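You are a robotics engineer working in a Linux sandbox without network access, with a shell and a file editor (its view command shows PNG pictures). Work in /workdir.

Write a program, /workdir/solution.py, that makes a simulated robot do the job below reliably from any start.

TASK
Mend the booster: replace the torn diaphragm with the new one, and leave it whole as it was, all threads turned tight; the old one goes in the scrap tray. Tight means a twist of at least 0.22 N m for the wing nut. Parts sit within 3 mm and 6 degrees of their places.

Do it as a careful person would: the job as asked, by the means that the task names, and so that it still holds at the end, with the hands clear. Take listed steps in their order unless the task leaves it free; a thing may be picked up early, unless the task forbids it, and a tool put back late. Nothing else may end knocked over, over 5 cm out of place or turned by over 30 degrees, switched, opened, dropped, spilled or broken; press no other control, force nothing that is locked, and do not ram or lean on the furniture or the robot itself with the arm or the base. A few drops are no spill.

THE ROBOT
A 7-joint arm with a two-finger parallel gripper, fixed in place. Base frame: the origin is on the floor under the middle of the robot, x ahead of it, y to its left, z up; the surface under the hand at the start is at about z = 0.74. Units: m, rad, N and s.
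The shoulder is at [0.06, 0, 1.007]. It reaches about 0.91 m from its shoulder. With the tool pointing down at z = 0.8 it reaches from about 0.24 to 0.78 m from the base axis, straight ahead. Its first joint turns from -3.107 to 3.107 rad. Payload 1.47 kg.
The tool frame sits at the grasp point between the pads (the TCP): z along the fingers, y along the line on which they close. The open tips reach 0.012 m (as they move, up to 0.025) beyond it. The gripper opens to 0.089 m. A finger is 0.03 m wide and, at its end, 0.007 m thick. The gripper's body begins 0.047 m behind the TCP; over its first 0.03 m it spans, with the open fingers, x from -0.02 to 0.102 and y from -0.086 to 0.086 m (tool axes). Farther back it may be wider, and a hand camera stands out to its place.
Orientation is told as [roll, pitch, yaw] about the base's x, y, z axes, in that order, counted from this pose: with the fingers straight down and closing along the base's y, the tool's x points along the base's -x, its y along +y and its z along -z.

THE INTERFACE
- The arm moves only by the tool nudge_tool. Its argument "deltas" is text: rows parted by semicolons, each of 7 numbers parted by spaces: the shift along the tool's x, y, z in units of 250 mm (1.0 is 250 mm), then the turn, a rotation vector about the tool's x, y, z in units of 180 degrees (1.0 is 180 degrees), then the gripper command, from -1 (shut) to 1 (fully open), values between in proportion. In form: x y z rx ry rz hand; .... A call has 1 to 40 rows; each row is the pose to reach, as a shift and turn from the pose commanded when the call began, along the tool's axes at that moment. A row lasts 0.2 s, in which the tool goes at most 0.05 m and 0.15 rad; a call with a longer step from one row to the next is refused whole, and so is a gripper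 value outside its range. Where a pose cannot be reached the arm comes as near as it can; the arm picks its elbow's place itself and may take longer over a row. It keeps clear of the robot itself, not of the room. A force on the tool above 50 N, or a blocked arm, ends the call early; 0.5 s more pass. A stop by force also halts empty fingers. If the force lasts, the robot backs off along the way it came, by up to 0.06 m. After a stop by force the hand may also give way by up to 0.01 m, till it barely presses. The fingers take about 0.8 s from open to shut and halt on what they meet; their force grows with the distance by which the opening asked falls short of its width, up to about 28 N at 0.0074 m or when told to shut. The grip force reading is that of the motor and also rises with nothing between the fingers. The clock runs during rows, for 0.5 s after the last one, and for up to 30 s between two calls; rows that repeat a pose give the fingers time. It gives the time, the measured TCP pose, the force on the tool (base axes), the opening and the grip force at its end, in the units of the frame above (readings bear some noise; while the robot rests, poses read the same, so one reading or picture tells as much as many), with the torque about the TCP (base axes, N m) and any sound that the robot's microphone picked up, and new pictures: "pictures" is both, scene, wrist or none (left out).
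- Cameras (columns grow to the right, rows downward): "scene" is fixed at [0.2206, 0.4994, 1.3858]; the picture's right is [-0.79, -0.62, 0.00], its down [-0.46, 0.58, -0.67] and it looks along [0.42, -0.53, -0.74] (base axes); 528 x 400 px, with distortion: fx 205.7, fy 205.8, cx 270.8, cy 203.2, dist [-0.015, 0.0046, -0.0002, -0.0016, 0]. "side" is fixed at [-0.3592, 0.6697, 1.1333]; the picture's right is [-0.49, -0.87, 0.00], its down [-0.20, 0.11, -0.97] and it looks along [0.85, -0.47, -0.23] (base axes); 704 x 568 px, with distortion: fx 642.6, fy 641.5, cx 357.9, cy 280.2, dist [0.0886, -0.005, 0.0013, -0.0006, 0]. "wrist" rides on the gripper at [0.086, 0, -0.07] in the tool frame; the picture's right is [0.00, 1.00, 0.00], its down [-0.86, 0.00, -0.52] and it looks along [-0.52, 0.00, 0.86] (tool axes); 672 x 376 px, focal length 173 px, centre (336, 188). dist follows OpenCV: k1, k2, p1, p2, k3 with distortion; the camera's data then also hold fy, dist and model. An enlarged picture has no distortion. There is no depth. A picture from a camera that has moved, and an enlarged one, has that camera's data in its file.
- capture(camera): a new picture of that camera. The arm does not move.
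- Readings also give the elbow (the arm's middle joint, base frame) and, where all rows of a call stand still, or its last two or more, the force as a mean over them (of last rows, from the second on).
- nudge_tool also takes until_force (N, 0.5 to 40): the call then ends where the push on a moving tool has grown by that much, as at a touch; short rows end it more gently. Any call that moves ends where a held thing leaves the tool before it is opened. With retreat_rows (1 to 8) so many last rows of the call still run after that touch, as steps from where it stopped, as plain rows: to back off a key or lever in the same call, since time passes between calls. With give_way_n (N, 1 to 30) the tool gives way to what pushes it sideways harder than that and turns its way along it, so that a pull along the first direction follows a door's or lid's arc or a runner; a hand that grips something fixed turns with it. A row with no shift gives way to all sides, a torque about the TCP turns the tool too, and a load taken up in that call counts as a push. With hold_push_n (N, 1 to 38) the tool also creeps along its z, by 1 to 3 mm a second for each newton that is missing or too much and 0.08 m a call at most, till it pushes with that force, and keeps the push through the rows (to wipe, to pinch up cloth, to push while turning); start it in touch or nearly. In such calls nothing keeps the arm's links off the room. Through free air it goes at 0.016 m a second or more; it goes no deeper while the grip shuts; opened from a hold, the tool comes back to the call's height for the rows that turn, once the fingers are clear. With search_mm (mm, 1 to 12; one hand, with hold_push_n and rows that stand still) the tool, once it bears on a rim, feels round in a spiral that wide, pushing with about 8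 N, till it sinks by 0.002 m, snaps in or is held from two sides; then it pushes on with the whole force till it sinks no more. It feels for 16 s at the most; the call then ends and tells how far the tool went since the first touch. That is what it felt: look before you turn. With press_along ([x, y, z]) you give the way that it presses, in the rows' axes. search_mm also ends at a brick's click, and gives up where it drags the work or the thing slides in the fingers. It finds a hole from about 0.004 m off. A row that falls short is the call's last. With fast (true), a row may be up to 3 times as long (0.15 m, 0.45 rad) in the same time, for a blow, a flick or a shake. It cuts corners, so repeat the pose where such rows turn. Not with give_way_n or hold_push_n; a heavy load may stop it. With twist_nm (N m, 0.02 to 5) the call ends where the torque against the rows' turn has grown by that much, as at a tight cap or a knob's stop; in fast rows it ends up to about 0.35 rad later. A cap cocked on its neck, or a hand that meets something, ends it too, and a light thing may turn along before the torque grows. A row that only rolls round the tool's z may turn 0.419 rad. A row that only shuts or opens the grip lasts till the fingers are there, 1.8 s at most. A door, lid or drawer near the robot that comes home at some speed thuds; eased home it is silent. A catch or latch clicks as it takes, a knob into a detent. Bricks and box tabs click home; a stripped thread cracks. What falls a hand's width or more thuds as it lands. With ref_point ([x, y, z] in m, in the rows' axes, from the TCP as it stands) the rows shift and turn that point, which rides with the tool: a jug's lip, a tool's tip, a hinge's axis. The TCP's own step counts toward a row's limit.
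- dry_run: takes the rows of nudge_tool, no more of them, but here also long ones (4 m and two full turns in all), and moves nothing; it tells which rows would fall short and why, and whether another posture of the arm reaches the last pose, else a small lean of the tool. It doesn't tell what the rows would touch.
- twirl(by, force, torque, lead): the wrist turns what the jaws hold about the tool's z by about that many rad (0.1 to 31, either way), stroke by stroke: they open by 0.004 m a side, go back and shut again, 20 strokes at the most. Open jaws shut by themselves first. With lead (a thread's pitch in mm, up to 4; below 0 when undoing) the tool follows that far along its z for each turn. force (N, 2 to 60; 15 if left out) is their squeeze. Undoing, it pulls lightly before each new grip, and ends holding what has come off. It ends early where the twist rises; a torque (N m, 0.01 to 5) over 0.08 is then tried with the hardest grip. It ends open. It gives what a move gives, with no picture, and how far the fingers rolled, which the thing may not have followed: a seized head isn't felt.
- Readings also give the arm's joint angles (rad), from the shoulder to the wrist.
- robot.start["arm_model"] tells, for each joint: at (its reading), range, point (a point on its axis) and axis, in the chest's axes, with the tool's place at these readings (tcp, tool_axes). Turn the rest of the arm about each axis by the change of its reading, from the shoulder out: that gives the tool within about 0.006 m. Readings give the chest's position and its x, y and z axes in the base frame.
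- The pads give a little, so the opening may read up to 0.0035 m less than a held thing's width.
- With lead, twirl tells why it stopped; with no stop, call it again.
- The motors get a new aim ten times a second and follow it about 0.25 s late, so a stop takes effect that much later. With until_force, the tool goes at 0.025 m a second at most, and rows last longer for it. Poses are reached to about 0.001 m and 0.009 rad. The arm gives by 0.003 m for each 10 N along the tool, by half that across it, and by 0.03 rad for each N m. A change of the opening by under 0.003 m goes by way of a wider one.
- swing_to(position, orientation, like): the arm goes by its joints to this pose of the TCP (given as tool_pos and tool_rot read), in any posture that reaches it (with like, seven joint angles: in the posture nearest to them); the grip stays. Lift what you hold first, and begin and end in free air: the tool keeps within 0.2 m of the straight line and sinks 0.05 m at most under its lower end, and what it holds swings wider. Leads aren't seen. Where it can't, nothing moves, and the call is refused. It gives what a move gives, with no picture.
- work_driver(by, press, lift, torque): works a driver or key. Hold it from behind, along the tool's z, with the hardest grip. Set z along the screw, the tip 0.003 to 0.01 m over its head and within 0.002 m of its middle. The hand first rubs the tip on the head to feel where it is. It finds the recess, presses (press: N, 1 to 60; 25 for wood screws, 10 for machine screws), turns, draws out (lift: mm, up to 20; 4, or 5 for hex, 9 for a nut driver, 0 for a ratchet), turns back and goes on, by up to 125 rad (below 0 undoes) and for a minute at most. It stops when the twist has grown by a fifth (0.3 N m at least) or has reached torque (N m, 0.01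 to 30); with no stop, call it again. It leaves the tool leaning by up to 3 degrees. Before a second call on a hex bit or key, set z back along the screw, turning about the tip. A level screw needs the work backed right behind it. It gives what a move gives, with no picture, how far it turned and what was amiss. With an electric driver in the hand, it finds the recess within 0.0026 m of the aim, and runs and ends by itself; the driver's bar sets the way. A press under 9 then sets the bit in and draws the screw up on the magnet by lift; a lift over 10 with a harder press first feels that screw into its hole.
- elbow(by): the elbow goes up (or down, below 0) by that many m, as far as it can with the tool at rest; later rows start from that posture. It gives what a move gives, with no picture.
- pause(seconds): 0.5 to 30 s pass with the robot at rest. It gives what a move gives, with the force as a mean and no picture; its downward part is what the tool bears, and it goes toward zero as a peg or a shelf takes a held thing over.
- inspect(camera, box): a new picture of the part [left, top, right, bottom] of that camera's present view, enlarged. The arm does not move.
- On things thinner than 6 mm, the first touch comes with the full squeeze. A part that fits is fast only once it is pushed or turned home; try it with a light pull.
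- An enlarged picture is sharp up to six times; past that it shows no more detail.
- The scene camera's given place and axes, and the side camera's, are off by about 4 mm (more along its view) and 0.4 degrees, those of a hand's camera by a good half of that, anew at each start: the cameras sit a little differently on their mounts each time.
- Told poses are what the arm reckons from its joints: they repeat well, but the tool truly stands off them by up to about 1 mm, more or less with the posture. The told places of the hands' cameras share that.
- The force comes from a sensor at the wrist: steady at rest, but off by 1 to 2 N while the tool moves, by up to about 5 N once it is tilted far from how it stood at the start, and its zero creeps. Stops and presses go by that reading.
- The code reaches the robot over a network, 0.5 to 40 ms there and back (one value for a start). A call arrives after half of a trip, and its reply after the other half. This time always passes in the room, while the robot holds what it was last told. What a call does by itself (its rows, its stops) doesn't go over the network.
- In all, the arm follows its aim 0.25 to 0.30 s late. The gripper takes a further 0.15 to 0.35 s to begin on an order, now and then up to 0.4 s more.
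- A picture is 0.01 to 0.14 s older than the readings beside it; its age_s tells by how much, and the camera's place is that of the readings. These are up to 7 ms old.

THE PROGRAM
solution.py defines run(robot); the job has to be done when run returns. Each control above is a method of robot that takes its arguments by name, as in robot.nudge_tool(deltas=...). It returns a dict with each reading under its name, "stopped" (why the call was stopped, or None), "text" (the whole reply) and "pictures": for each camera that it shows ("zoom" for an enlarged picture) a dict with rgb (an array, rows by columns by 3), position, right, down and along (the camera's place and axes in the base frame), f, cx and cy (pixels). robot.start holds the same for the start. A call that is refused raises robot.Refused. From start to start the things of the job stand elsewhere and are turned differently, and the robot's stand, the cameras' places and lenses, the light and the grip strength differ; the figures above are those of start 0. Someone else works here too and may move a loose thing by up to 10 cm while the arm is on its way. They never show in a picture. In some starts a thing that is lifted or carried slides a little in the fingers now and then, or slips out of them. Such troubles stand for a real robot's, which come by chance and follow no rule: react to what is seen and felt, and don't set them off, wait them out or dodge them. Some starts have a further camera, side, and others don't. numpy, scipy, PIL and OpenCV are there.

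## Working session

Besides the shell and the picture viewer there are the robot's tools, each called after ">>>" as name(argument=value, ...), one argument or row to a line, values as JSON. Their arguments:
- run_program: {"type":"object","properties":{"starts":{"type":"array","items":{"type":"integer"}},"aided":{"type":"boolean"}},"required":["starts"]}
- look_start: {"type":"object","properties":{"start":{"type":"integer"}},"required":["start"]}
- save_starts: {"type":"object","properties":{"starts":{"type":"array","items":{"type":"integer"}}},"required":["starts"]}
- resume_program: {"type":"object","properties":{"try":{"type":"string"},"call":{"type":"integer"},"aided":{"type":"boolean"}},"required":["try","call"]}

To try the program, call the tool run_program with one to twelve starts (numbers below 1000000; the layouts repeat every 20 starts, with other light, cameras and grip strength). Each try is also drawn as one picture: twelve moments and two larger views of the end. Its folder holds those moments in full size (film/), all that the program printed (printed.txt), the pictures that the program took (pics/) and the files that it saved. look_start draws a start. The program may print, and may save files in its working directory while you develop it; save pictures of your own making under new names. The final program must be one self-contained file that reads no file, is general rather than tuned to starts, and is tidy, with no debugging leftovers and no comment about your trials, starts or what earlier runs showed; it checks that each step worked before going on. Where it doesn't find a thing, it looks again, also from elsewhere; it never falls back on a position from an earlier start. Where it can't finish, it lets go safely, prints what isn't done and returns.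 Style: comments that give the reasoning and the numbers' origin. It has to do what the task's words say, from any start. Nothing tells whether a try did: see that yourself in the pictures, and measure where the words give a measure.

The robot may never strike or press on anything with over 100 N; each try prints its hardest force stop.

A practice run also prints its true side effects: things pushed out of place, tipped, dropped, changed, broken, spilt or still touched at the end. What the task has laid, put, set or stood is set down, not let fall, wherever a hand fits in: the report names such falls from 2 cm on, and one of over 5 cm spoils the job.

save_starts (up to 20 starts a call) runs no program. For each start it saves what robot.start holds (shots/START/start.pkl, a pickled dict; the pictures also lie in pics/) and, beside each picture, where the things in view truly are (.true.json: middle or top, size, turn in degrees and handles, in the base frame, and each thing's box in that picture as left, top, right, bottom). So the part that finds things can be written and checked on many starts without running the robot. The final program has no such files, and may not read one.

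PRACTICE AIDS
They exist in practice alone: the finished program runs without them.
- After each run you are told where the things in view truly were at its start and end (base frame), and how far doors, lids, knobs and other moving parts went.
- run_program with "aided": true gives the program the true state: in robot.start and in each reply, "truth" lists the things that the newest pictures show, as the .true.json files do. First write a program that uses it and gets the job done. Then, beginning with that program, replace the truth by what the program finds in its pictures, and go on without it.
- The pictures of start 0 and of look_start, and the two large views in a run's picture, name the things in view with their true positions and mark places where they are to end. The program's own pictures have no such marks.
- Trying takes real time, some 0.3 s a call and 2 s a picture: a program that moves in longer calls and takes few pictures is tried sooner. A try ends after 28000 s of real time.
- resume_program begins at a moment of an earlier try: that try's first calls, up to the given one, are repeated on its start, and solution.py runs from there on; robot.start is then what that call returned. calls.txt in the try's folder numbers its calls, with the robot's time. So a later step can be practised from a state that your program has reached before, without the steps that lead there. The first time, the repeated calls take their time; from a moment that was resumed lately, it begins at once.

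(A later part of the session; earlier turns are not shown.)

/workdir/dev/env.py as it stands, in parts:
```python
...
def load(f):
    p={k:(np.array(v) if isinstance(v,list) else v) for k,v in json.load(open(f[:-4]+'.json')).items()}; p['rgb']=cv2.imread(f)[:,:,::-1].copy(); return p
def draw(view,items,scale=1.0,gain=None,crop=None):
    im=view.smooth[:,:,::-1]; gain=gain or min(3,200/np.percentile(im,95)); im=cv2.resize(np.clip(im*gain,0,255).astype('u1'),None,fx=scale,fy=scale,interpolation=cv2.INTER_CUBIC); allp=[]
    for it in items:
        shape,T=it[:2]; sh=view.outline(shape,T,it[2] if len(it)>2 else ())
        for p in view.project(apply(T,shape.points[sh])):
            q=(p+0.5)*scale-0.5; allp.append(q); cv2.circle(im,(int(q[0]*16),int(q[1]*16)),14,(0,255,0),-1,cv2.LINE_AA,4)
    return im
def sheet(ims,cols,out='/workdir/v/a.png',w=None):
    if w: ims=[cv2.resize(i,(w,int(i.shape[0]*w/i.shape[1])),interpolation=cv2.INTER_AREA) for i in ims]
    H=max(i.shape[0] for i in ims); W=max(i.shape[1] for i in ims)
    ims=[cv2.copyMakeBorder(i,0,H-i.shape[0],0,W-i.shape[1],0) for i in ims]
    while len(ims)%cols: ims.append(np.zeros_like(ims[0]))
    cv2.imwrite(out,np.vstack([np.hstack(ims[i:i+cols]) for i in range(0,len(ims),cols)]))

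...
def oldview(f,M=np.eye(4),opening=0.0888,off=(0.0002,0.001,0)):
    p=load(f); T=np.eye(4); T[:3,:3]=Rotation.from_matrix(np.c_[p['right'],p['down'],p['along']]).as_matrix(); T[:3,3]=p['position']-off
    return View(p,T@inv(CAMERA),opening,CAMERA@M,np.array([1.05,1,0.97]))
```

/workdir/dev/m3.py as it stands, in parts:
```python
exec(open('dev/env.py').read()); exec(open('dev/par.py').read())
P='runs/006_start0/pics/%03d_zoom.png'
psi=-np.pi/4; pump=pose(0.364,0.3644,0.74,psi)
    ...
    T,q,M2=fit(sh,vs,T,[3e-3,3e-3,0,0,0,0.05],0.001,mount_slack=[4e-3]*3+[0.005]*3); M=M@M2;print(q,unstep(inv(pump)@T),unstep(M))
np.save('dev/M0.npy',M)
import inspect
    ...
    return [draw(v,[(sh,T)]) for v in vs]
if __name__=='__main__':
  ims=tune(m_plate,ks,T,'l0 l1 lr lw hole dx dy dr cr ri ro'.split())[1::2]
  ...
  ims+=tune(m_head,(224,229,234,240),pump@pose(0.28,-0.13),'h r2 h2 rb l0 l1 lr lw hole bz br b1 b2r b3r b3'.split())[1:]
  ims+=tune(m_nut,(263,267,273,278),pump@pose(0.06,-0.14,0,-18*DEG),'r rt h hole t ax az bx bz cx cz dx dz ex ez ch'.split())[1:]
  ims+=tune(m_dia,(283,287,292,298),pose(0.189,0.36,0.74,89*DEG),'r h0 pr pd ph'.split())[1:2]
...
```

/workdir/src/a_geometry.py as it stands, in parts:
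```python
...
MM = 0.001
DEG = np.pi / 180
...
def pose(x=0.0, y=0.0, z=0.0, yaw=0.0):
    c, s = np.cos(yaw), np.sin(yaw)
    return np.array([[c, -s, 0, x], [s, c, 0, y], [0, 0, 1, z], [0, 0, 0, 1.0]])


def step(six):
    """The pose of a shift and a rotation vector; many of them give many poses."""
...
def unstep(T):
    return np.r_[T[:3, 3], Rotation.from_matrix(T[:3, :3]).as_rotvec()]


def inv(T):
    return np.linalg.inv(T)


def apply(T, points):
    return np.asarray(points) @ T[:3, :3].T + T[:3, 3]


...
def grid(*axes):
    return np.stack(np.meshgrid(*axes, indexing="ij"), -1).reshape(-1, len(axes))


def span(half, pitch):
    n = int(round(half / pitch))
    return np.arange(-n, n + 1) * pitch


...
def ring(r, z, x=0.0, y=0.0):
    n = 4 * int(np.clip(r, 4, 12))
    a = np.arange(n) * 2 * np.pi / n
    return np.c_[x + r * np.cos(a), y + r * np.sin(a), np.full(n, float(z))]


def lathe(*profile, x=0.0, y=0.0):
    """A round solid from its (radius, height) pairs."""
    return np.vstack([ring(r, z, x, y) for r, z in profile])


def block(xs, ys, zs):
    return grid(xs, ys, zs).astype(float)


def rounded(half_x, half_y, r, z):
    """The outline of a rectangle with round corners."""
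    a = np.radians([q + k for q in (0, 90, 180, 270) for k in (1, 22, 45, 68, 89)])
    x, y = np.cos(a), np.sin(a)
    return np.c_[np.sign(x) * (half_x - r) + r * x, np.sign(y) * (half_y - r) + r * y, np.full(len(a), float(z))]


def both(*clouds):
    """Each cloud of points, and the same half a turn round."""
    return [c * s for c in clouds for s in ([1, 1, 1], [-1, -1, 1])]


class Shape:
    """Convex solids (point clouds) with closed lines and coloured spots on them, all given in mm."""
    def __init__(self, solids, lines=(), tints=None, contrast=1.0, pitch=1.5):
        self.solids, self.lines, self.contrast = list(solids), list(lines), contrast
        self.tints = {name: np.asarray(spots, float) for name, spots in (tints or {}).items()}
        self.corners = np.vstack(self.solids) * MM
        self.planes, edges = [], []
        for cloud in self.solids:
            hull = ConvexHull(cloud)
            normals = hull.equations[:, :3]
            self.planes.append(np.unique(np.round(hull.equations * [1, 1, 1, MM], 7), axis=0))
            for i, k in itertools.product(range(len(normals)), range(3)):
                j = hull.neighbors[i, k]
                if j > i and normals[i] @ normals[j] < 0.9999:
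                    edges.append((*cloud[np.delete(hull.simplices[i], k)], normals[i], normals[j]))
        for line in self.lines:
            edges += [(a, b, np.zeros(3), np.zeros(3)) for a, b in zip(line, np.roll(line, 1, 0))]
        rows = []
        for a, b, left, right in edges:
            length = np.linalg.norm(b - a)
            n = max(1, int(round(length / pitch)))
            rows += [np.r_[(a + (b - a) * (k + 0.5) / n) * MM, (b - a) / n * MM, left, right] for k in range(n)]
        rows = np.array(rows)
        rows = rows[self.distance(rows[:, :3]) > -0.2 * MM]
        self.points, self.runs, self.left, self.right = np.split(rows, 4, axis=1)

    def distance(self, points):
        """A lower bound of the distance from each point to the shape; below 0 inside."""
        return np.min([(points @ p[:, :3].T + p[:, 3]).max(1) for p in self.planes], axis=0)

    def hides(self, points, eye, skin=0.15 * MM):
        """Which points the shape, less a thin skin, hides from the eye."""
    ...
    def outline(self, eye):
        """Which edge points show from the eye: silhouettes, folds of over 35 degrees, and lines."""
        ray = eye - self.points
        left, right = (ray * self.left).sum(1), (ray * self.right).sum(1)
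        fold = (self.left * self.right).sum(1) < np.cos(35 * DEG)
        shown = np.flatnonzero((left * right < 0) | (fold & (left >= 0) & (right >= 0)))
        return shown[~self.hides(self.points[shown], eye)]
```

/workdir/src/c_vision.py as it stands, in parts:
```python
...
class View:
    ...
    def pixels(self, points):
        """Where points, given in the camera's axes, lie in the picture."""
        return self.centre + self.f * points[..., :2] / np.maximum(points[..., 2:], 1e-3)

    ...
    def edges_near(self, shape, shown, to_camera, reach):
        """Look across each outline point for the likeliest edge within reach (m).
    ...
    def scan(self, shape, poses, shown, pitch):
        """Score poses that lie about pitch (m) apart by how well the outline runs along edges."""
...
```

```bash
cd /workdir
python3 - <<'EOF'
import json
d=json.load(open('/workdir/shots/0/pics/000_wrist.true.json'))
print(json.dumps(d)[:2500])
EOF
cat > dev/m5.py <<'EOF'
exec(open('dev/env.py').read()); exec(open('dev/par.py').read())
from scipy.optimize import least_squares
import inspect
M=np.load('dev/M0.npy'); psi=-np.pi/4; pump=pose(0.364,0.3644,0.74,psi)
def tune(fn,items,names,init={},rounds=(1.0,0.7,0.5,0.35,0.25),zfree=2e-3,rot=0.01):
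    par={k:v.default for k,v in inspect.signature(fn).parameters.items()}; par.update(init)
    vs=[i[0] for i in items]; Ts=[]
    sh=fn(**par)
    for v,T in items:
        six=grid(span(3e-3,.6e-3),span(3e-3,.6e-3),span(1.5e-3,.75e-3),[0],[0],span(0.06,0.02)); poses=T@step(six)
        Ts.append(poses[v.scan(sh,poses,v.outline(sh,T),0.6e-3).argmax()])
    def val(par,Ts,tol):
        sh=fn(**par); tot=0
        for v,T in zip(vs,Ts):
            s=v.outline(sh,T); C=inv(v.camera)@T; nrm,e,share,clear,px=v.edges_near(sh,s,C,2*tol)
            m=((v.pixels(apply(C,sh.points[s]))-e)*nrm).sum(1)*px; tot+=(share*clear)@np.exp(-0.5*(m/max(tol,px))**2)
        return tot/len(vs)
    global FINE
    for st in rounds:
        FINE=max(st,0.3)*1e-3
        sh=fn(**par); Ts=[fit(sh,[v],T,[2e-3,2e-3,zfree,rot,rot,0.03],FINE*1.3)[0] for v,T in zip(vs,Ts)]
        tol=st*0.5e-3; best=val(par,Ts,tol)
        for k in names:
            for d in(st/2,-st/2,st/4,-st/4):
                for _ in range(6):
                    p2=dict(par); p2[k]+=d; v=val(p2,Ts,tol)
                    if v>best+2e-4: best,par=v,p2
                    else: break
    sh=fn(**par); print(fn.__name__,round(best,2),{k:round(v,2) for k,v in par.items()})
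    for (v,T0),T in zip(items,Ts): print('  ',unstep(inv(T0)@T)*1e3)
    return [draw(v,[(sh,T)]) for v,T in zip(vs,Ts)]
P='runs/006_start0/pics/%03d_zoom.png'
if __name__=='__main__':
  T=pump@pose(0.06,-0.14,0,-18*DEG)
  items=[(oldview(P%k,M),T) for k in (263,267,273,278)]
  ims=tune(m_nut,items,'rt h hole t ax az bx bz cx cz dx dz ex ez ch'.split(),init=dict(r=7.25,rt=6.6,h=11,hole=3.1,t=1.75,ax=6.5,az=1,bx=17.5,bz=11.5,cx=17,cz=21,dx=13,dz=22,ex=6.4,ez=11),zfree=1e-3)
  T=pump@pose(0.159,-0.14)
  ims+=tune(m_bar,[(oldview(P%k,M),T) for k in (244,248,254,259)],['hole','h','s'])
  T=pump@pose(0.28,-0.13)
  ims+=tune(m_head,[(oldview(P%k,M),T) for k in (224,229,234,240)],'h r2 h2 top l0 l1 lr lw hole bz br b1 b2r b3r b3'.split(),init=dict(bz=9.5))
  sheet(ims,3)
EOF
export OMP_NUM_THREADS=1; time python3 dev/m5.py
```

```text
{"time_s": 0.0, "things": [{"name": "diaphragm", "centre": [0.189, 0.36, 0.749], "size": [0.052, 0.052, 0.018], "yaw": 89.0, "tilt": 0, "foot_top_z": [0.74, 0.758], "box": [496, 0, 531, 33]}, {"name": "valve plate", "centre": [0.364, 0.364, 0.837], "size": [0.089, 0.052, 0.014], "yaw": -45.0, "tilt": 0, "foot_top_z": [0.83, 0.844], "box": [483, 98, 531, 134]}, {"name": "pump head", "centre": [0.364, 0.364, 0.86], "size": [0.089, 0.092, 0.032], "yaw": -45.0, "tilt": 0, "foot_top_z": [0.844, 0.876], "box": [486, 98, 538, 136]}, {"name": "clamp bar", "centre": [0.364, 0.364, 0.881], "size": [0.094, 0.02, 0.01], "yaw": -45.0, "tilt": 0, "foot_top_z": [0.876, 0.886], "box": [496, 96, 559, 143]}, {"name": "wing nut", "centre": [0.339, 0.39, 0.897], "size": [0.036, 0.015, 0.022], "yaw": -45.0, "tilt": 0, "foot_top_z": [0.886, 0.908], "box": [546, 97, 578, 116]}, {"name": "wing nut", "centre": [0.39, 0.339, 0.897], "size": [0.036, 0.015, 0.022], "yaw": -45.0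, "tilt": 0, "foot_top_z": [0.886, 0.908], "box": [502, 129, 528, 145]}, {"name": "torn diaphragm", "centre": [0.364, 0.364, 0.821], "size": [0.052, 0.052, 0.018], "yaw": -45.0, "tilt": 0, "foot_top_z": [0.812, 0.83], "box": [486, 103, 502, 125]}, {"name": "scrap", "top": [0.541, 0.202, 0.744], "size": [0.124, 0.094], "yaw": -45.0}]}
m_nut 0.59 {'r': 7.25, 'rt': 6.92, 'h': 11.18, 'hole': 3.35, 't': 1.75, 'ax': 6.9, 'az': -1.91, 'bx': 17.88, 'bz': 11.79, 'cx': 17.01, 'cz': 19.2, 'dx': 13.75, 'dz': 21.56, 'ex': 6.41, 'ez': 11, 'ch': 1.75}
   [-1.2673 -0.6256  1.3221  0.7034 -4.3447 -5.9416]
   [-1.6825 -0.7079  1.1711 -4.9991  4.2948 -5.4001]
   [ 0.614   0.2779  2.1352  7.1526 -8.2757 -1.0951]
   [ -0.3261  -3.0273   1.0903 -11.1698  -0.5869 -22.0668]
m_bar 0.83 {'l': 47.0, 'w': 10.0, 'h': 10.0, 'hole': 3.97, 's': 36.3}
   [-1.642   0.3767 -1.5681  1.1705  1.6296 -0.1388]
   [ 1.05    0.2853 -3.3819 -2.4305 -9.1543 -0.7081]
   [-1.5202  0.5521 -2.4255 -0.4618 10.5909  1.3519]
   [-0.8444 -0.1475 -1.8065 -7.2424  4.0052 -1.1828]
m_head 0.6 {'r': 26.0, 'h': 16.12, 'r2': 19.0, 'h2': 21.0, 'rb': 14.0, 'top': 32.0, 'l0': 0.75, 'l1': 8.76, 'lr': 8.5, 'lw': 6.88, 'hole': 3.7, 'bz': 9.88, 'br': 7.62, 'b1': 33.5, 'b2r': 5.64, 'b3r': 4.38, 'b3': 46.0}
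   [-0.3985 -0.3049 -1.4127  2.3965  0.8014 -0.463 ]
   [-0.9087 -0.3835 -1.7788  1.7674 -3.3162 -0.7285]
   [-0.0334  0.2443 -1.4445 -0.7642  4.5481  0.1341]
   [-0.2522 -0.9709 -1.7545  8.6944  3.9255 -0.6082]
real	0m29.449s
user	0m29.183s
sys	0m0.176s
```

View /workdir/v/a.png

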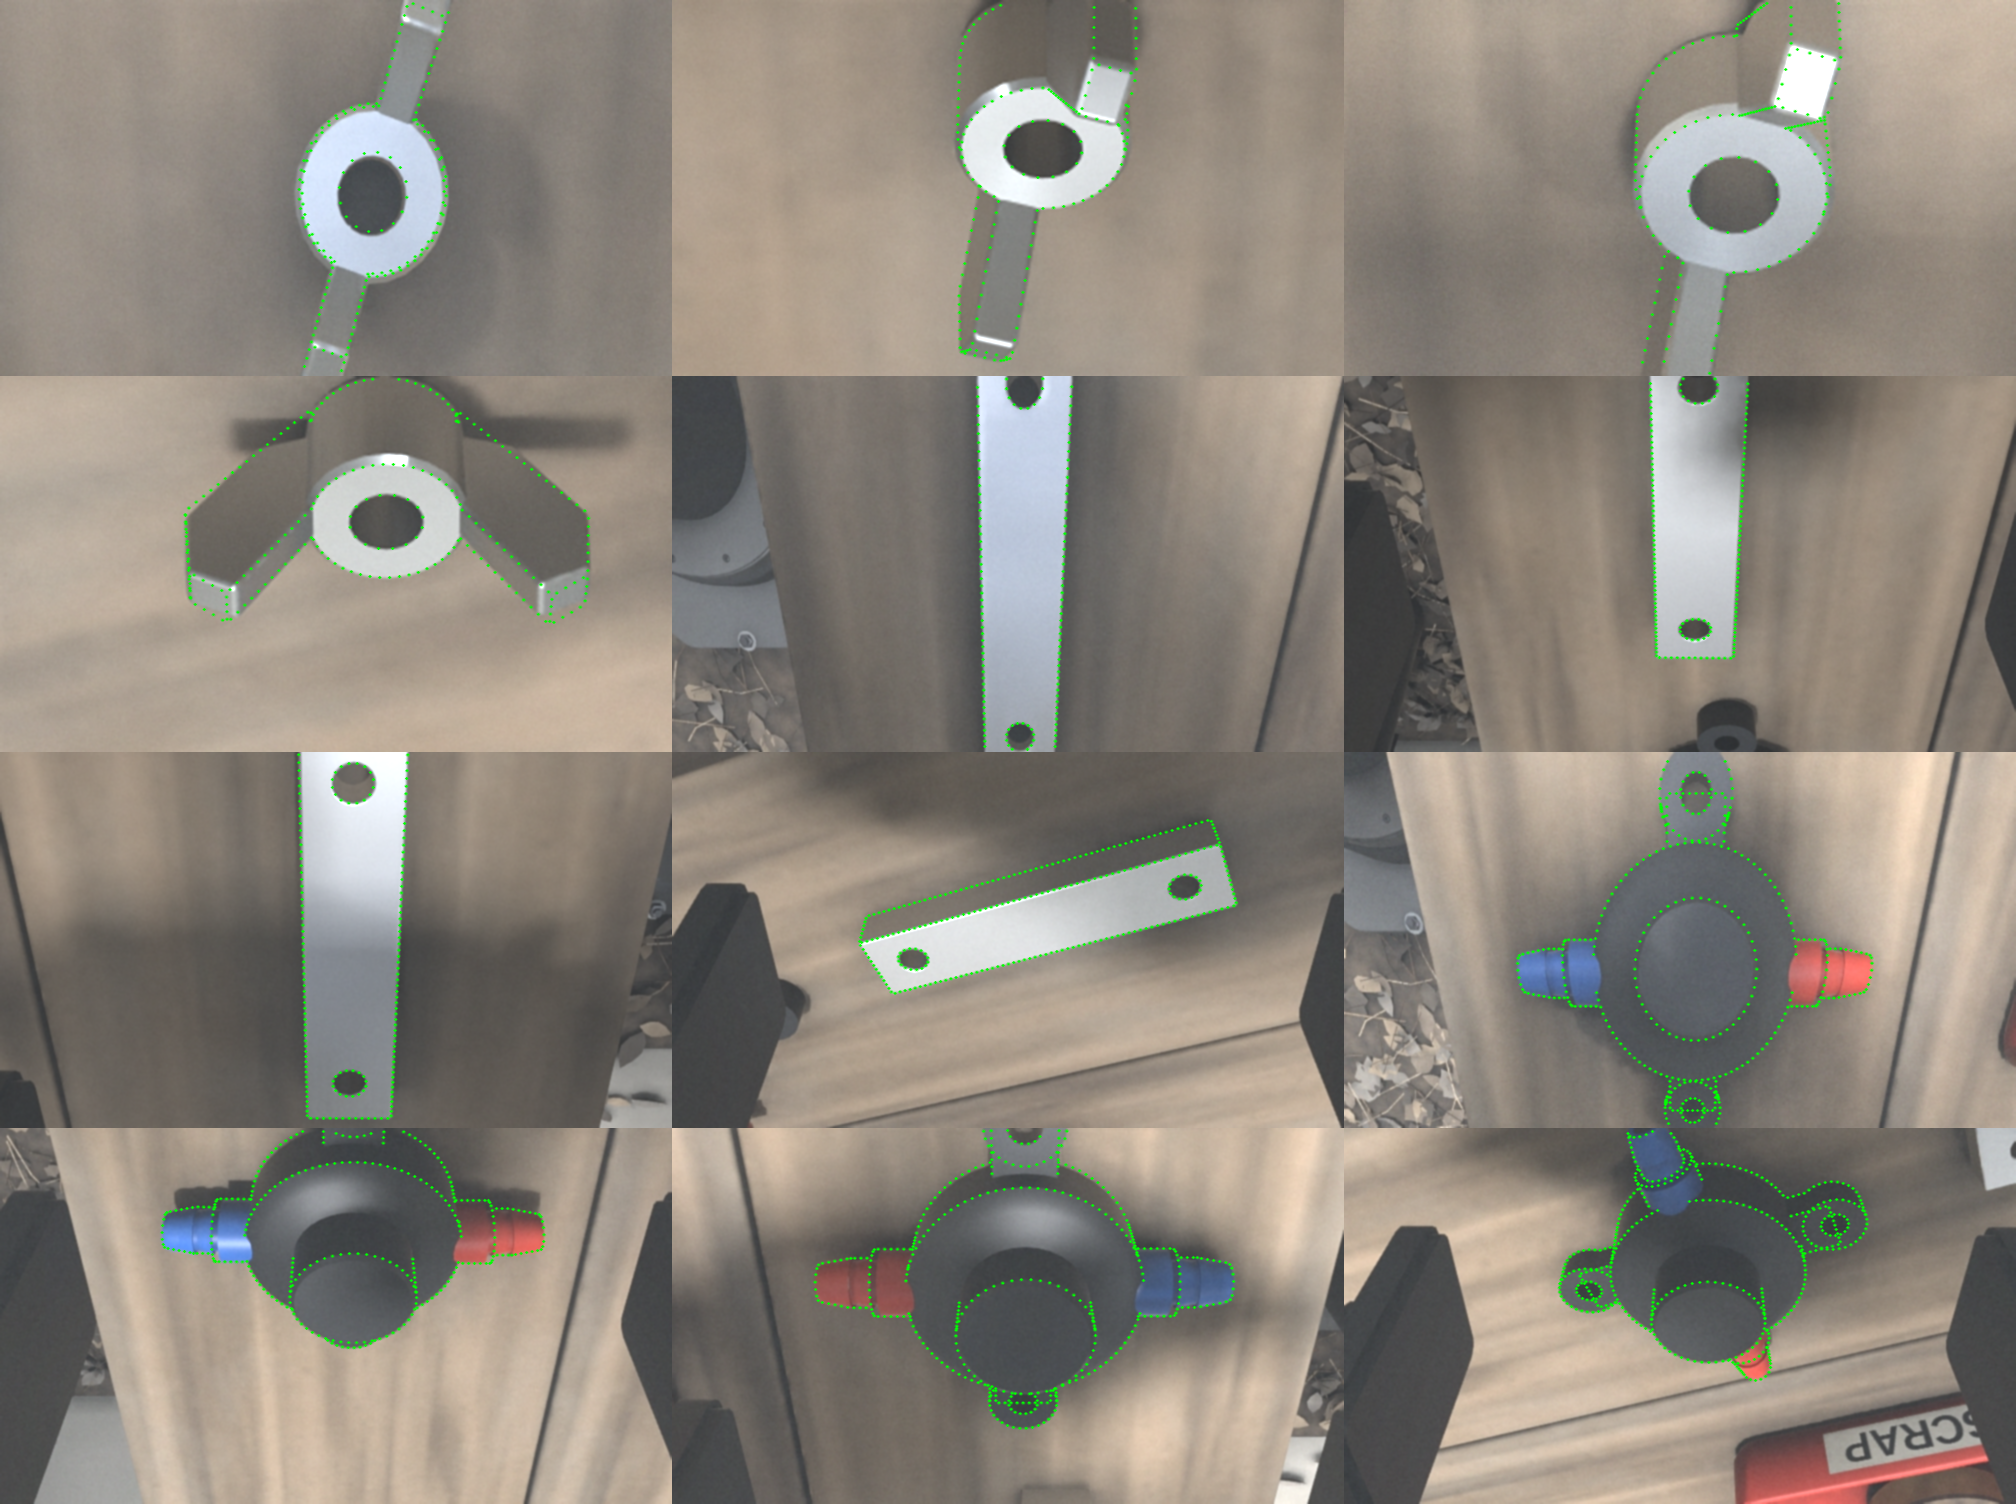

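```bash
cd /workdir && python3 - <<'EOF'
import re
s=open('src/a_geometry.py').read()
old=s[s.index("        rows = np.array(rows)\n"):s.index("    def distance(self")]
new='''        rows = np.array(rows)
        # An edge shows only where no other solid lies against it or covers it.
        at, out = rows[:, :3], 0.3 * MM
        beside = [at + out * (a - 0.3 * b) for a, b in ((rows[:, 6:9], rows[:, 9:]), (rows[:, 9:], rows[:, 6:9]))]
        covered = np.minimum(*map(self.distance, beside)) < -0.01 * MM
        rows = rows[~covered & (self.distance(at) > -0.2 * MM)]
        self.points, self.runs, self.left, self.right = np.split(rows, 4, axis=1)

'''
s=s.replace(old,new); open('src/a_geometry.py','w').write(s)
EOF
cat > dev/par.py <<'EOF'
# parametrised models for measuring
def m_nut(r=7.5,rt=6.9,h=11.,hole=3.3,t=1.75,az=2.,bx=18.,bz=12.3,cx=17.2,cz=21.,dx=13.6,dz=22.,ex=6.3,ch=0.7):
    wing=np.array([(x,y,z) for x,z in((6,az),(bx,bz),(cx,cz),(dx,dz),(ex,h)) for y in(-t,t)])
    return Shape([lathe((r,0),(r,h-ch),(rt,h))]+both(wing),[ring(hole,h)],pitch=0.7)
def m_bar(l=47.,w=10.,h=10.,hole=3.9,s=36.):
    return Shape([block((-l,l),(-w,w),(0,h))],both(ring(hole,h,s)))
def m_head(r=26.,h=16.,r2=19.,h2=21.,rb=14.,top=32.,l0=0.5,l1=8.5,lr=8.5,lw=7.,hole=3.7,bz=9.9,br=7.6,b1=33.5,b2r=5.6,b3r=4.4,b3=46.):
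    barb=[lathe((br,22),(br,b1))[:,[0,2,1]]+[0,0,bz],lathe((b2r,b1),(b2r,39),(b3r,b3))[:,[0,2,1]]+[0,0,bz]]
    return Shape([lathe((r,0),(r,h),(r2,h2)),lathe((rb,h),(rb,top))]+both(lathe((lr,l0),(lr,l1),x=36),block((22,36),(-lw,lw),(l0,l1)),*barb),both(ring(hole,l1,36)))
def m_plate(r=26.,h=14.,l0=3.,l1=11.,lr=8.5,lw=7.,hole=3.7,dx=13.,dy=9.,dr=5.5,cr=5.5,ri=22.,ro=23.6,s=36.):
    return Shape([lathe((r,0),(r,h))]+both(lathe((lr,l0),(lr,l1),x=s),block((22,36),(-lw,lw),(l0,l1))),both(ring(hole,l1,s),ring(dr,h,dx,dy),ring(dr,h,dx,-dy))+[ring(cr,h),ring(ri,h),ring(ro,h)])
def m_dia(r=26.,h=17.5,h0=6.,sr=16.,pr=6.5,pd=13.,ph=18.):
    return Shape([lathe((r,h0),(r,h)),lathe((sr,0),(sr,h0))],[ring(pr,max(ph,h),pd*np.cos(a),pd*np.sin(a)) for a in np.radians([90,210,330])])
def m_body(bx=70.,by=55.,bh=6.,sx=57.,sy=42.,wr=7.,wh=1.2,mr=30.,mh=63.,hr=28.5,hh=78.,rr=17.,lx=45.,ly=9.,l0=62.,l1=74.5,top=158.5,tr=2.,ch=2.,s=36.):
    return Shape([block((-bx,bx),(-by,by),(0,bh)),lathe((mr,bh),(mr,mh)),lathe((hr,mh),(hr,hh))]+both(lathe((wr,bh),(wr,bh+max(wh,.2)),x=sx,y=sy),lathe((wr,bh),(wr,bh+max(wh,.2)),x=sx,y=-sy),block((26,lx),(-ly,ly),(l0,l1)),lathe((3,l1),(3,top-ch),(tr,top),x=s)),[ring(rr,hh)],pitch=2.)
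def m_tray(x=65.,y=50.,r=10.,h=24.,t=3.):
    return Shape([np.vstack([rounded(x,y,r,0),rounded(x,y,r,h)])],[rounded(x-t,y-t,r-t,h)],pitch=3)
EOF
cat > dev/m6.py <<'EOF'
exec(open('dev/env.py').read()); exec(open('dev/par.py').read())
import inspect
from scipy.spatial import cKDTree
M=np.load('dev/M0.npy'); psi=-np.pi/4; pump=pose(0.364,0.3644,0.74,psi)
P='runs/006_start0/pics/%03d_zoom.png'
objs=[(m_body,(186,187,189,190,192,193,195,196,198,199),pump),(m_plate,(302,306,311,317),pump@pose(-0.2,0,0)),(m_bar,(244,248,254,259),pump@pose(0.159,-0.14)),
 (m_head,(224,229,234,240),pump@pose(0.28,-0.13)),(m_nut,(263,267,273,278),pump@pose(0.0595,-0.1405,0,-18*DEG)),(m_dia,(283,287,292,298),pose(0.189,0.36,0.74,89*DEG)),(m_tray,(205,209,214,220),pump@pose(0.24,0.01))]
tight={'m_plate':dict(h=.03,r=.15,s=.05),'m_bar':dict(h=.05,s=.05,w=.15,l=.2),'m_head':dict(top=.1,r=.15,rb=.15),'m_nut':dict(dz=.2,bx=.2,r=.15),'m_dia':dict(ph=.2,r=.15),'m_body':dict(s=.05),'m_tray':dict(h=.3)}
O=[]
for fn,ks,T in objs:
    par={k:v.default for k,v in inspect.signature(fn).parameters.items()}; vs=[oldview(P%k,M) for k in ks]; sh=fn(**par); ds=[]
    for v in vs:
        six=grid(span(3e-3,.6e-3),span(3e-3,.6e-3),span(2e-3,1e-3),[0],[0],[0]); poses=T@step(six)
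        T1=poses[v.scan(sh,poses,v.outline(sh,T),0.7e-3).argmax()]; T1=fit(sh,[v],T1,[2e-3,2e-3,2e-3,0,0,0.02],1e-3)[0]; ds.append(np.r_[T[:3,3]-T1[:3,3],0,0,0])
    O.append(dict(fn=fn,par0=dict(par),par=par,vs=vs,T=T,d=np.array(ds),x=np.zeros(3)))
m=unstep(M)
def tocam(o,i,m,x,d):
    v=o['vs'][i]; tool=v.tool.copy(); tool[:3,3]+=d[:3]; tool[:3,:3]=step(d)[:3,:3]@tool[:3,:3]
    return inv(tool@CAMERA@step(m))@o['T']@pose(x[0],x[1],0,x[2])
for it,reach in enumerate([1,0.8,0.7,0.6,0.5,0.5,0.5]):
    n=6+sum(3+len(o['par'])+6*len(o['vs']) for o in O); H=np.zeros((n,n)); g=np.zeros(n); k=6
    def prior(i,val,s): H[i,i]+=s**-2; g[i]+=val/s**2
    for i in range(6): prior(i,m[i],4e-3 if i<3 else 0.005)
    for o in O:
        o['k']=k; names=list(o['par']); sh=o['fn'](**o['par']); shs=[o['fn'](**{**o['par'],nm:o['par'][nm]+0.15}) for nm in names]; o['q']=[]
        for j in range(3): prior(k+j,o['x'][j],0.01 if j<2 else 0.1)
        for j,nm in enumerate(names): prior(k+3+j,o['par'][nm]-o['par0'][nm],tight[o['fn'].__name__].get(nm,0.7))
        for i,v in enumerate(o['vs']):
            kv=k+3+len(names)+6*i; d=o['d'][i]
            for j in range(6): prior(kv+j,d[j],0.25e-3 if j<3 else 0.001)
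            C=tocam(o,i,m,o['x'],d); s=v.outline(sh,v.camera@C); nrm,e,share,clear,px=v.edges_near(sh,s,C,reach*1e-3); pts=sh.points[s]
            f=lambda C,pts=pts:((v.pixels(apply(C,pts))-e)*nrm).sum(1)*px
            r=f(C); J=np.zeros((len(r),n)); E=np.eye(6)*1e-5
            for j in range(6): J[:,j]=(f(tocam(o,i,m+E[j],o['x'],d))-r)/1e-5; J[:,kv+j]=(f(tocam(o,i,m,o['x'],d+E[j]))-r)/1e-5
            for j in range(3): J[:,k+j]=(f(tocam(o,i,m,o['x']+E[j,:3],d))-r)/1e-5
            for j,s2 in enumerate(shs):
                u1=sh.runs[s]/np.linalg.norm(sh.runs[s],axis=1)[:,None]; u2=s2.runs/np.linalg.norm(s2.runs,axis=1)[:,None]
                key=lambda p,u,l,rr:np.c_[p,1e-2*u[:,:,None].repeat(3,2).reshape(-1,9)*u[:,None,:].repeat(3,1).reshape(-1,9),1e-2*(l+rr)]
                dist,idx=cKDTree(key(s2.points,u2,s2.left,s2.right)).query(key(pts,u1,sh.left[s],sh.right[s]))
                dv=s2.points[idx]-pts; dv-=u1*(dv*u1).sum(1)[:,None]; dv[(np.linalg.norm(dv,axis=1)>0.3e-3)]=0
                J[:,k+3+j]=(f(C,pts+dv)-r)/0.15
            sc=max(0.3*reach*1e-3,0.5*px); w=150*share*clear/sc**2/(1+(r/sc)**2)**2
            H+=J.T@(J*w[:,None]); g+=J.T@(w*r); o['q'].append(round(float((share*clear)@np.exp(-0.5*(r/(1.5*sc))**2)),2))
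        k+=3+len(names)+6*len(o['vs'])
    dx=-np.linalg.solve(H,g); m=m+dx[:6]
    for o in O:
        k=o['k']; o['x']=o['x']+dx[k:k+3]; L=len(o['par'])
        for j,nm in enumerate(o['par']): o['par'][nm]+=float(np.clip(dx[k+3+j],-.4,.4))
        o['d']=o['d']+dx[k+3+L:k+3+L+6*len(o['vs'])].reshape(-1,6)
    print(it,m*1e3)
ims=[]
for o in O:
    print(o['fn'].__name__,o['q'],o['x']*1e3,{k:round(v,2) for k,v in o['par'].items()}); print((o['d']*1e3).round(1).tolist())
    sh=o['fn'](**o['par'])
    for i in {'m_nut':(0,1,2,3),'m_body':(2,4,5),'m_head':(2,3)}.get(o['fn'].__name__,(3,) if o['fn'] is not m_bar else ()):
        v=o['vs'][i]; ims.append(draw(v,[(sh,v.camera@tocam(o,i,m,o['x'],o['d'][i]))]))
np.save('dev/M1.npy',step(m)); sheet(ims,3)
EOF
export OMP_NUM_THREADS=1; time python3 dev/m6.py
```

```text
Traceback (most recent call last):
  File "/workdir/dev/m6.py", line 11, in <module>
    par={k:v.default for k,v in inspect.signature(fn).parameters.items()}; vs=[oldview(P%k,M) for k in ks]; sh=fn(**par); ds=[]
                                                                               ~~~~~~~^^^^^^^
  File "<string>", line 21, in oldview
  File "<string>", line 4, in load
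FileNotFoundError: [Errno 2] No such file or directory: 'runs/006_start0/pics/214_zoom.json'

real	0m2.659s
user	0m2.398s
sys	0m0.188s
```

View /workdir/v/a.png

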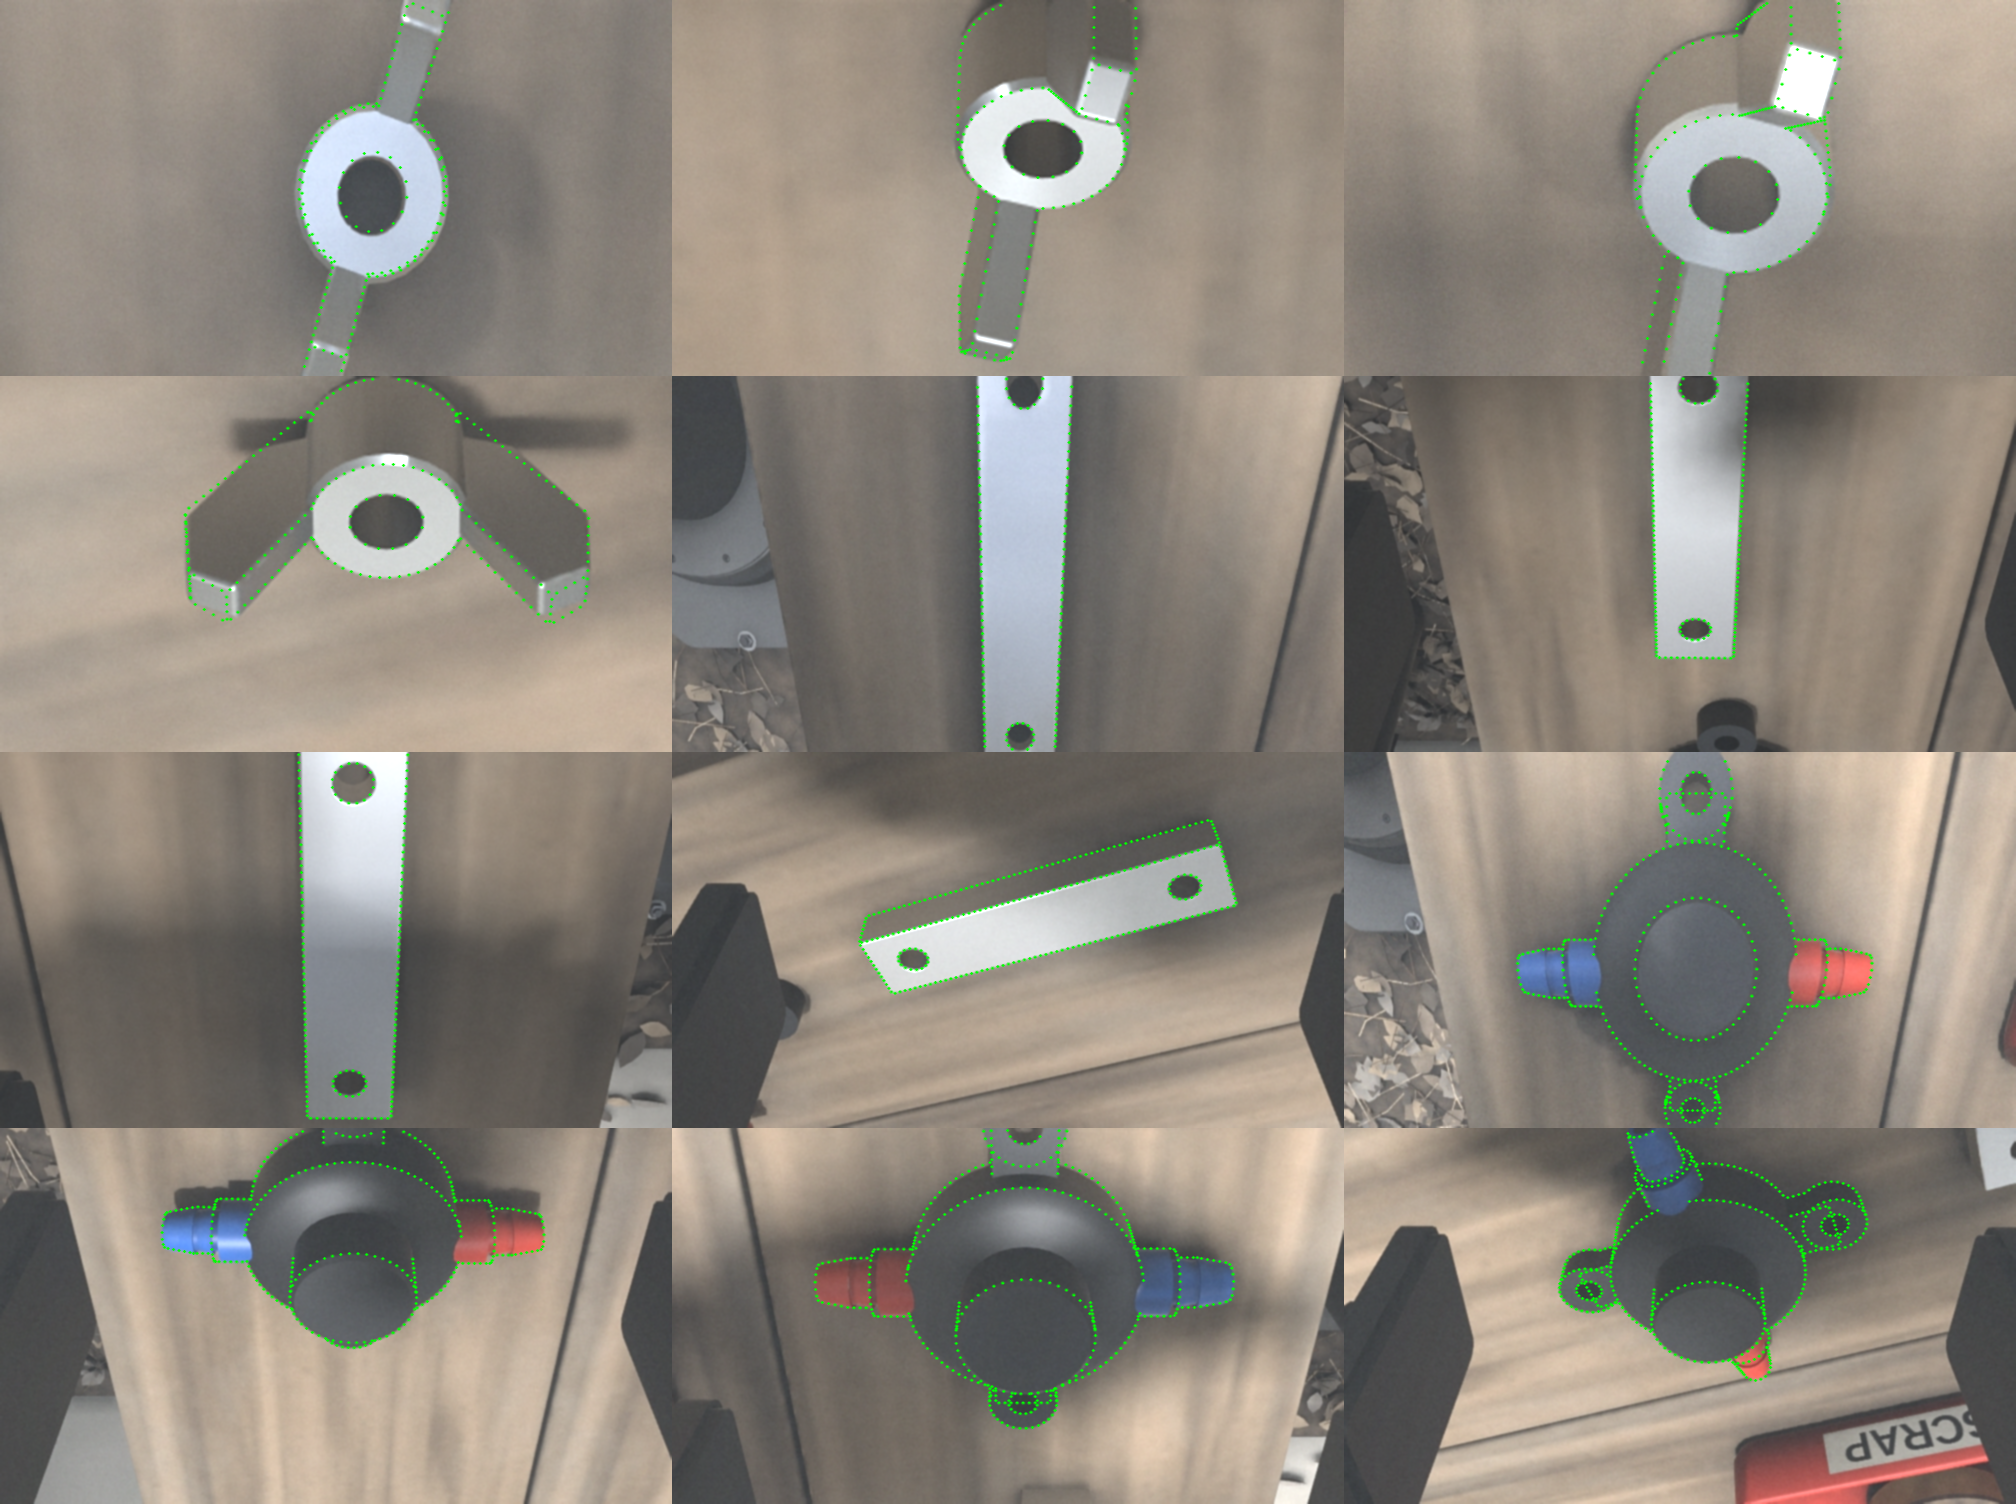

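```bash
cd /workdir && K=$(ls runs/006_start0/pics | grep zoom.png | awk -F_ '$1>=204 && $1<=221{printf "%d,",$1}'); echo $K; sed -i "s/(205,209,214,220)/($K)/" dev/m6.py; export OMP_NUM_THREADS=1; time python3 dev/m6.py
```

```text
205,209,215,220,
0 [-2.5132  1.1148 -3.6035 -0.6516 -4.0762 -1.0581]
1 [-2.3965  1.1907 -3.5494 -0.2635 -4.6783 -1.2612]
2 [-2.366   1.2037 -3.532  -0.1706 -4.8396 -1.3119]
3 [-2.3565  1.1995 -3.5249 -0.1697 -4.8955 -1.3289]
4 [-2.352   1.1948 -3.5221 -0.1782 -4.9325 -1.3359]
5 [-2.3509  1.1925 -3.5225 -0.186  -4.9416 -1.3331]
6 [-2.3533  1.1914 -3.5227 -0.1909 -4.9287 -1.3355]
m_body [0.82, 0.82, 0.82, 0.84, 0.76, 0.73, 0.76, 0.79, 0.88, 0.9] [-0.5912 -0.4794  1.4608] {'bx': 69.78, 'by': 54.83, 'bh': 5.68, 'sx': 56.98, 'sy': 41.99, 'wr': 7.23, 'wh': 2.02, 'mr': 30.14, 'mh': 64.15, 'hr': 28.47, 'hh': 78.53, 'rr': 17.14, 'lx': 44.72, 'ly': 8.97, 'l0': 62.76, 'l1': 75.01, 'top': 158.83, 'tr': 2.03, 'ch': 1.33, 's': 36.01}
[[-0.1, -0.1, -0.1, -0.0, -0.9, 0.0], [-0.2, -0.0, -0.1, 0.0, -0.8, 0.1], [-0.1, 0.1, 0.1, 1.0, -0.6, -0.1], [-0.1, 0.0, 0.1, 0.7, -0.4, 0.1], [0.1, 0.0, -0.2, -0.3, -1.0, 0.7], [0.2, 0.0, -0.1, -0.2, -1.2, 0.6], [0.1, -0.3, -0.1, -0.2, -1.3, -0.5], [0.1, -0.2, -0.0, -0.2, -1.6, -0.8], [-0.1, 0.2, -0.0, -0.3, -1.5, 0.0], [-0.0, 0.2, 0.0, 0.1, -1.4, 0.1]]
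m_plate [0.9, 0.8, 0.84, 0.79] [-1.8137 -0.553   1.7178] {'r': 25.93, 'h': 14.01, 'l0': 3.02, 'l1': 11.01, 'lr': 8.56, 'lw': 7.0, 'hole': 3.64, 'dx': 13.04, 'dy': 9.03, 'dr': 5.55, 'cr': 5.55, 'ri': 22.09, 'ro': 23.61, 's': 36.06}
[[0.1, -0.0, -0.2, -0.2, -0.4, -0.1], [-0.4, 0.3, -0.2, -0.0, 0.1, -0.1], [0.6, -0.2, -0.6, -0.6, -0.9, -0.4], [-0.3, -0.0, -0.4, -0.5, 0.0, 0.5]]
m_bar [0.95, 0.7, 0.85, 0.79] [-0.9861  0.2714  0.9069] {'l': 46.87, 'w': 9.9, 'h': 9.95, 'hole': 3.86, 's': 36.0}
[[0.2, -0.3, -0.3, -0.8, -0.6, 0.2], [-0.2, -0.1, 0.4, -0.2, -0.0, -0.1], [-0.3, 0.0, 0.1, -0.1, 0.2, -1.0], [0.4, 0.3, 0.5, -0.3, -1.2, 1.0]]
m_head [0.46, 0.59, 0.59, 0.58] [-0.3721 -0.3262  0.627 ] {'r': 25.98, 'h': 15.65, 'r2': 18.86, 'h2': 20.9, 'rb': 14.0, 'top': 31.74, 'l0': 0.66, 'l1': 8.65, 'lr': 8.48, 'lw': 6.85, 'hole': 3.66, 'bz': 9.64, 'br': 7.6, 'b1': 33.49, 'b2r': 5.7, 'b3r': 4.32, 'b3': 45.96}
[[-0.1, 0.1, 0.1, 0.3, 0.3, 0.0], [0.2, -0.4, 0.6, -0.4, -0.2, -0.0], [-0.5, -0.1, 0.2, -0.4, 0.4, -0.3], [0.4, 0.4, 0.6, 0.1, -0.7, 0.4]]
m_nut [0.87, 0.68, 0.69, 0.67] [-0.3678  0.1595  1.1372] {'r': 7.58, 'rt': 6.96, 'h': 11.47, 'hole': 3.4, 't': 1.79, 'az': 2.07, 'bx': 18.07, 'bz': 11.97, 'cx': 17.42, 'cz': 20.89, 'dx': 13.42, 'dz': 21.89, 'ex': 6.81, 'ch': 1.23}
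[[0.1, -0.0, -0.1, -0.3, -0.3, -0.1], [-0.5, 0.1, -0.4, 0.2, 0.6, -0.3], [0.2, -0.3, -0.2, -0.2, -0.5, 0.1], [0.2, 0.2, 0.4, 0.2, -0.5, 0.1]]
m_dia [0.98, 0.95, 0.94, 0.95] [0.6935 0.2161 7.5844] {'r': 26.08, 'h': 17.65, 'h0': 6.65, 'sr': 16.0, 'pr': 6.57, 'pd': 13.04, 'ph': 18.08}
[[0.3, -0.1, -0.1, -0.2, -0.4, -0.2], [-0.2, 0.3, -0.1, -0.2, -0.1, -0.0], [-0.2, -0.1, -0.1, -0.4, 0.1, -0.0], [0.1, 0.0, 0.1, -0.1, -0.3, 0.1]]
m_tray [0.73, 0.74, 0.74, 0.66] [-0.3476  0.1915  0.6261] {'x': 65.08, 'y': 49.95, 'r': 9.75, 'h': 23.92, 't': 2.48}
[[0.1, 0.1, -0.1, 0.2, -0.1, -0.3], [0.1, -0.2, -0.4, -0.6, -0.3, 0.2], [0.0, 0.3, -0.1, 0.5, -0.0, -0.2], [-0.2, -0.1, 0.6, 1.2, -1.3, 0.2]]
real	0m30.681s
user	0m30.401s
sys	0m0.264s
```

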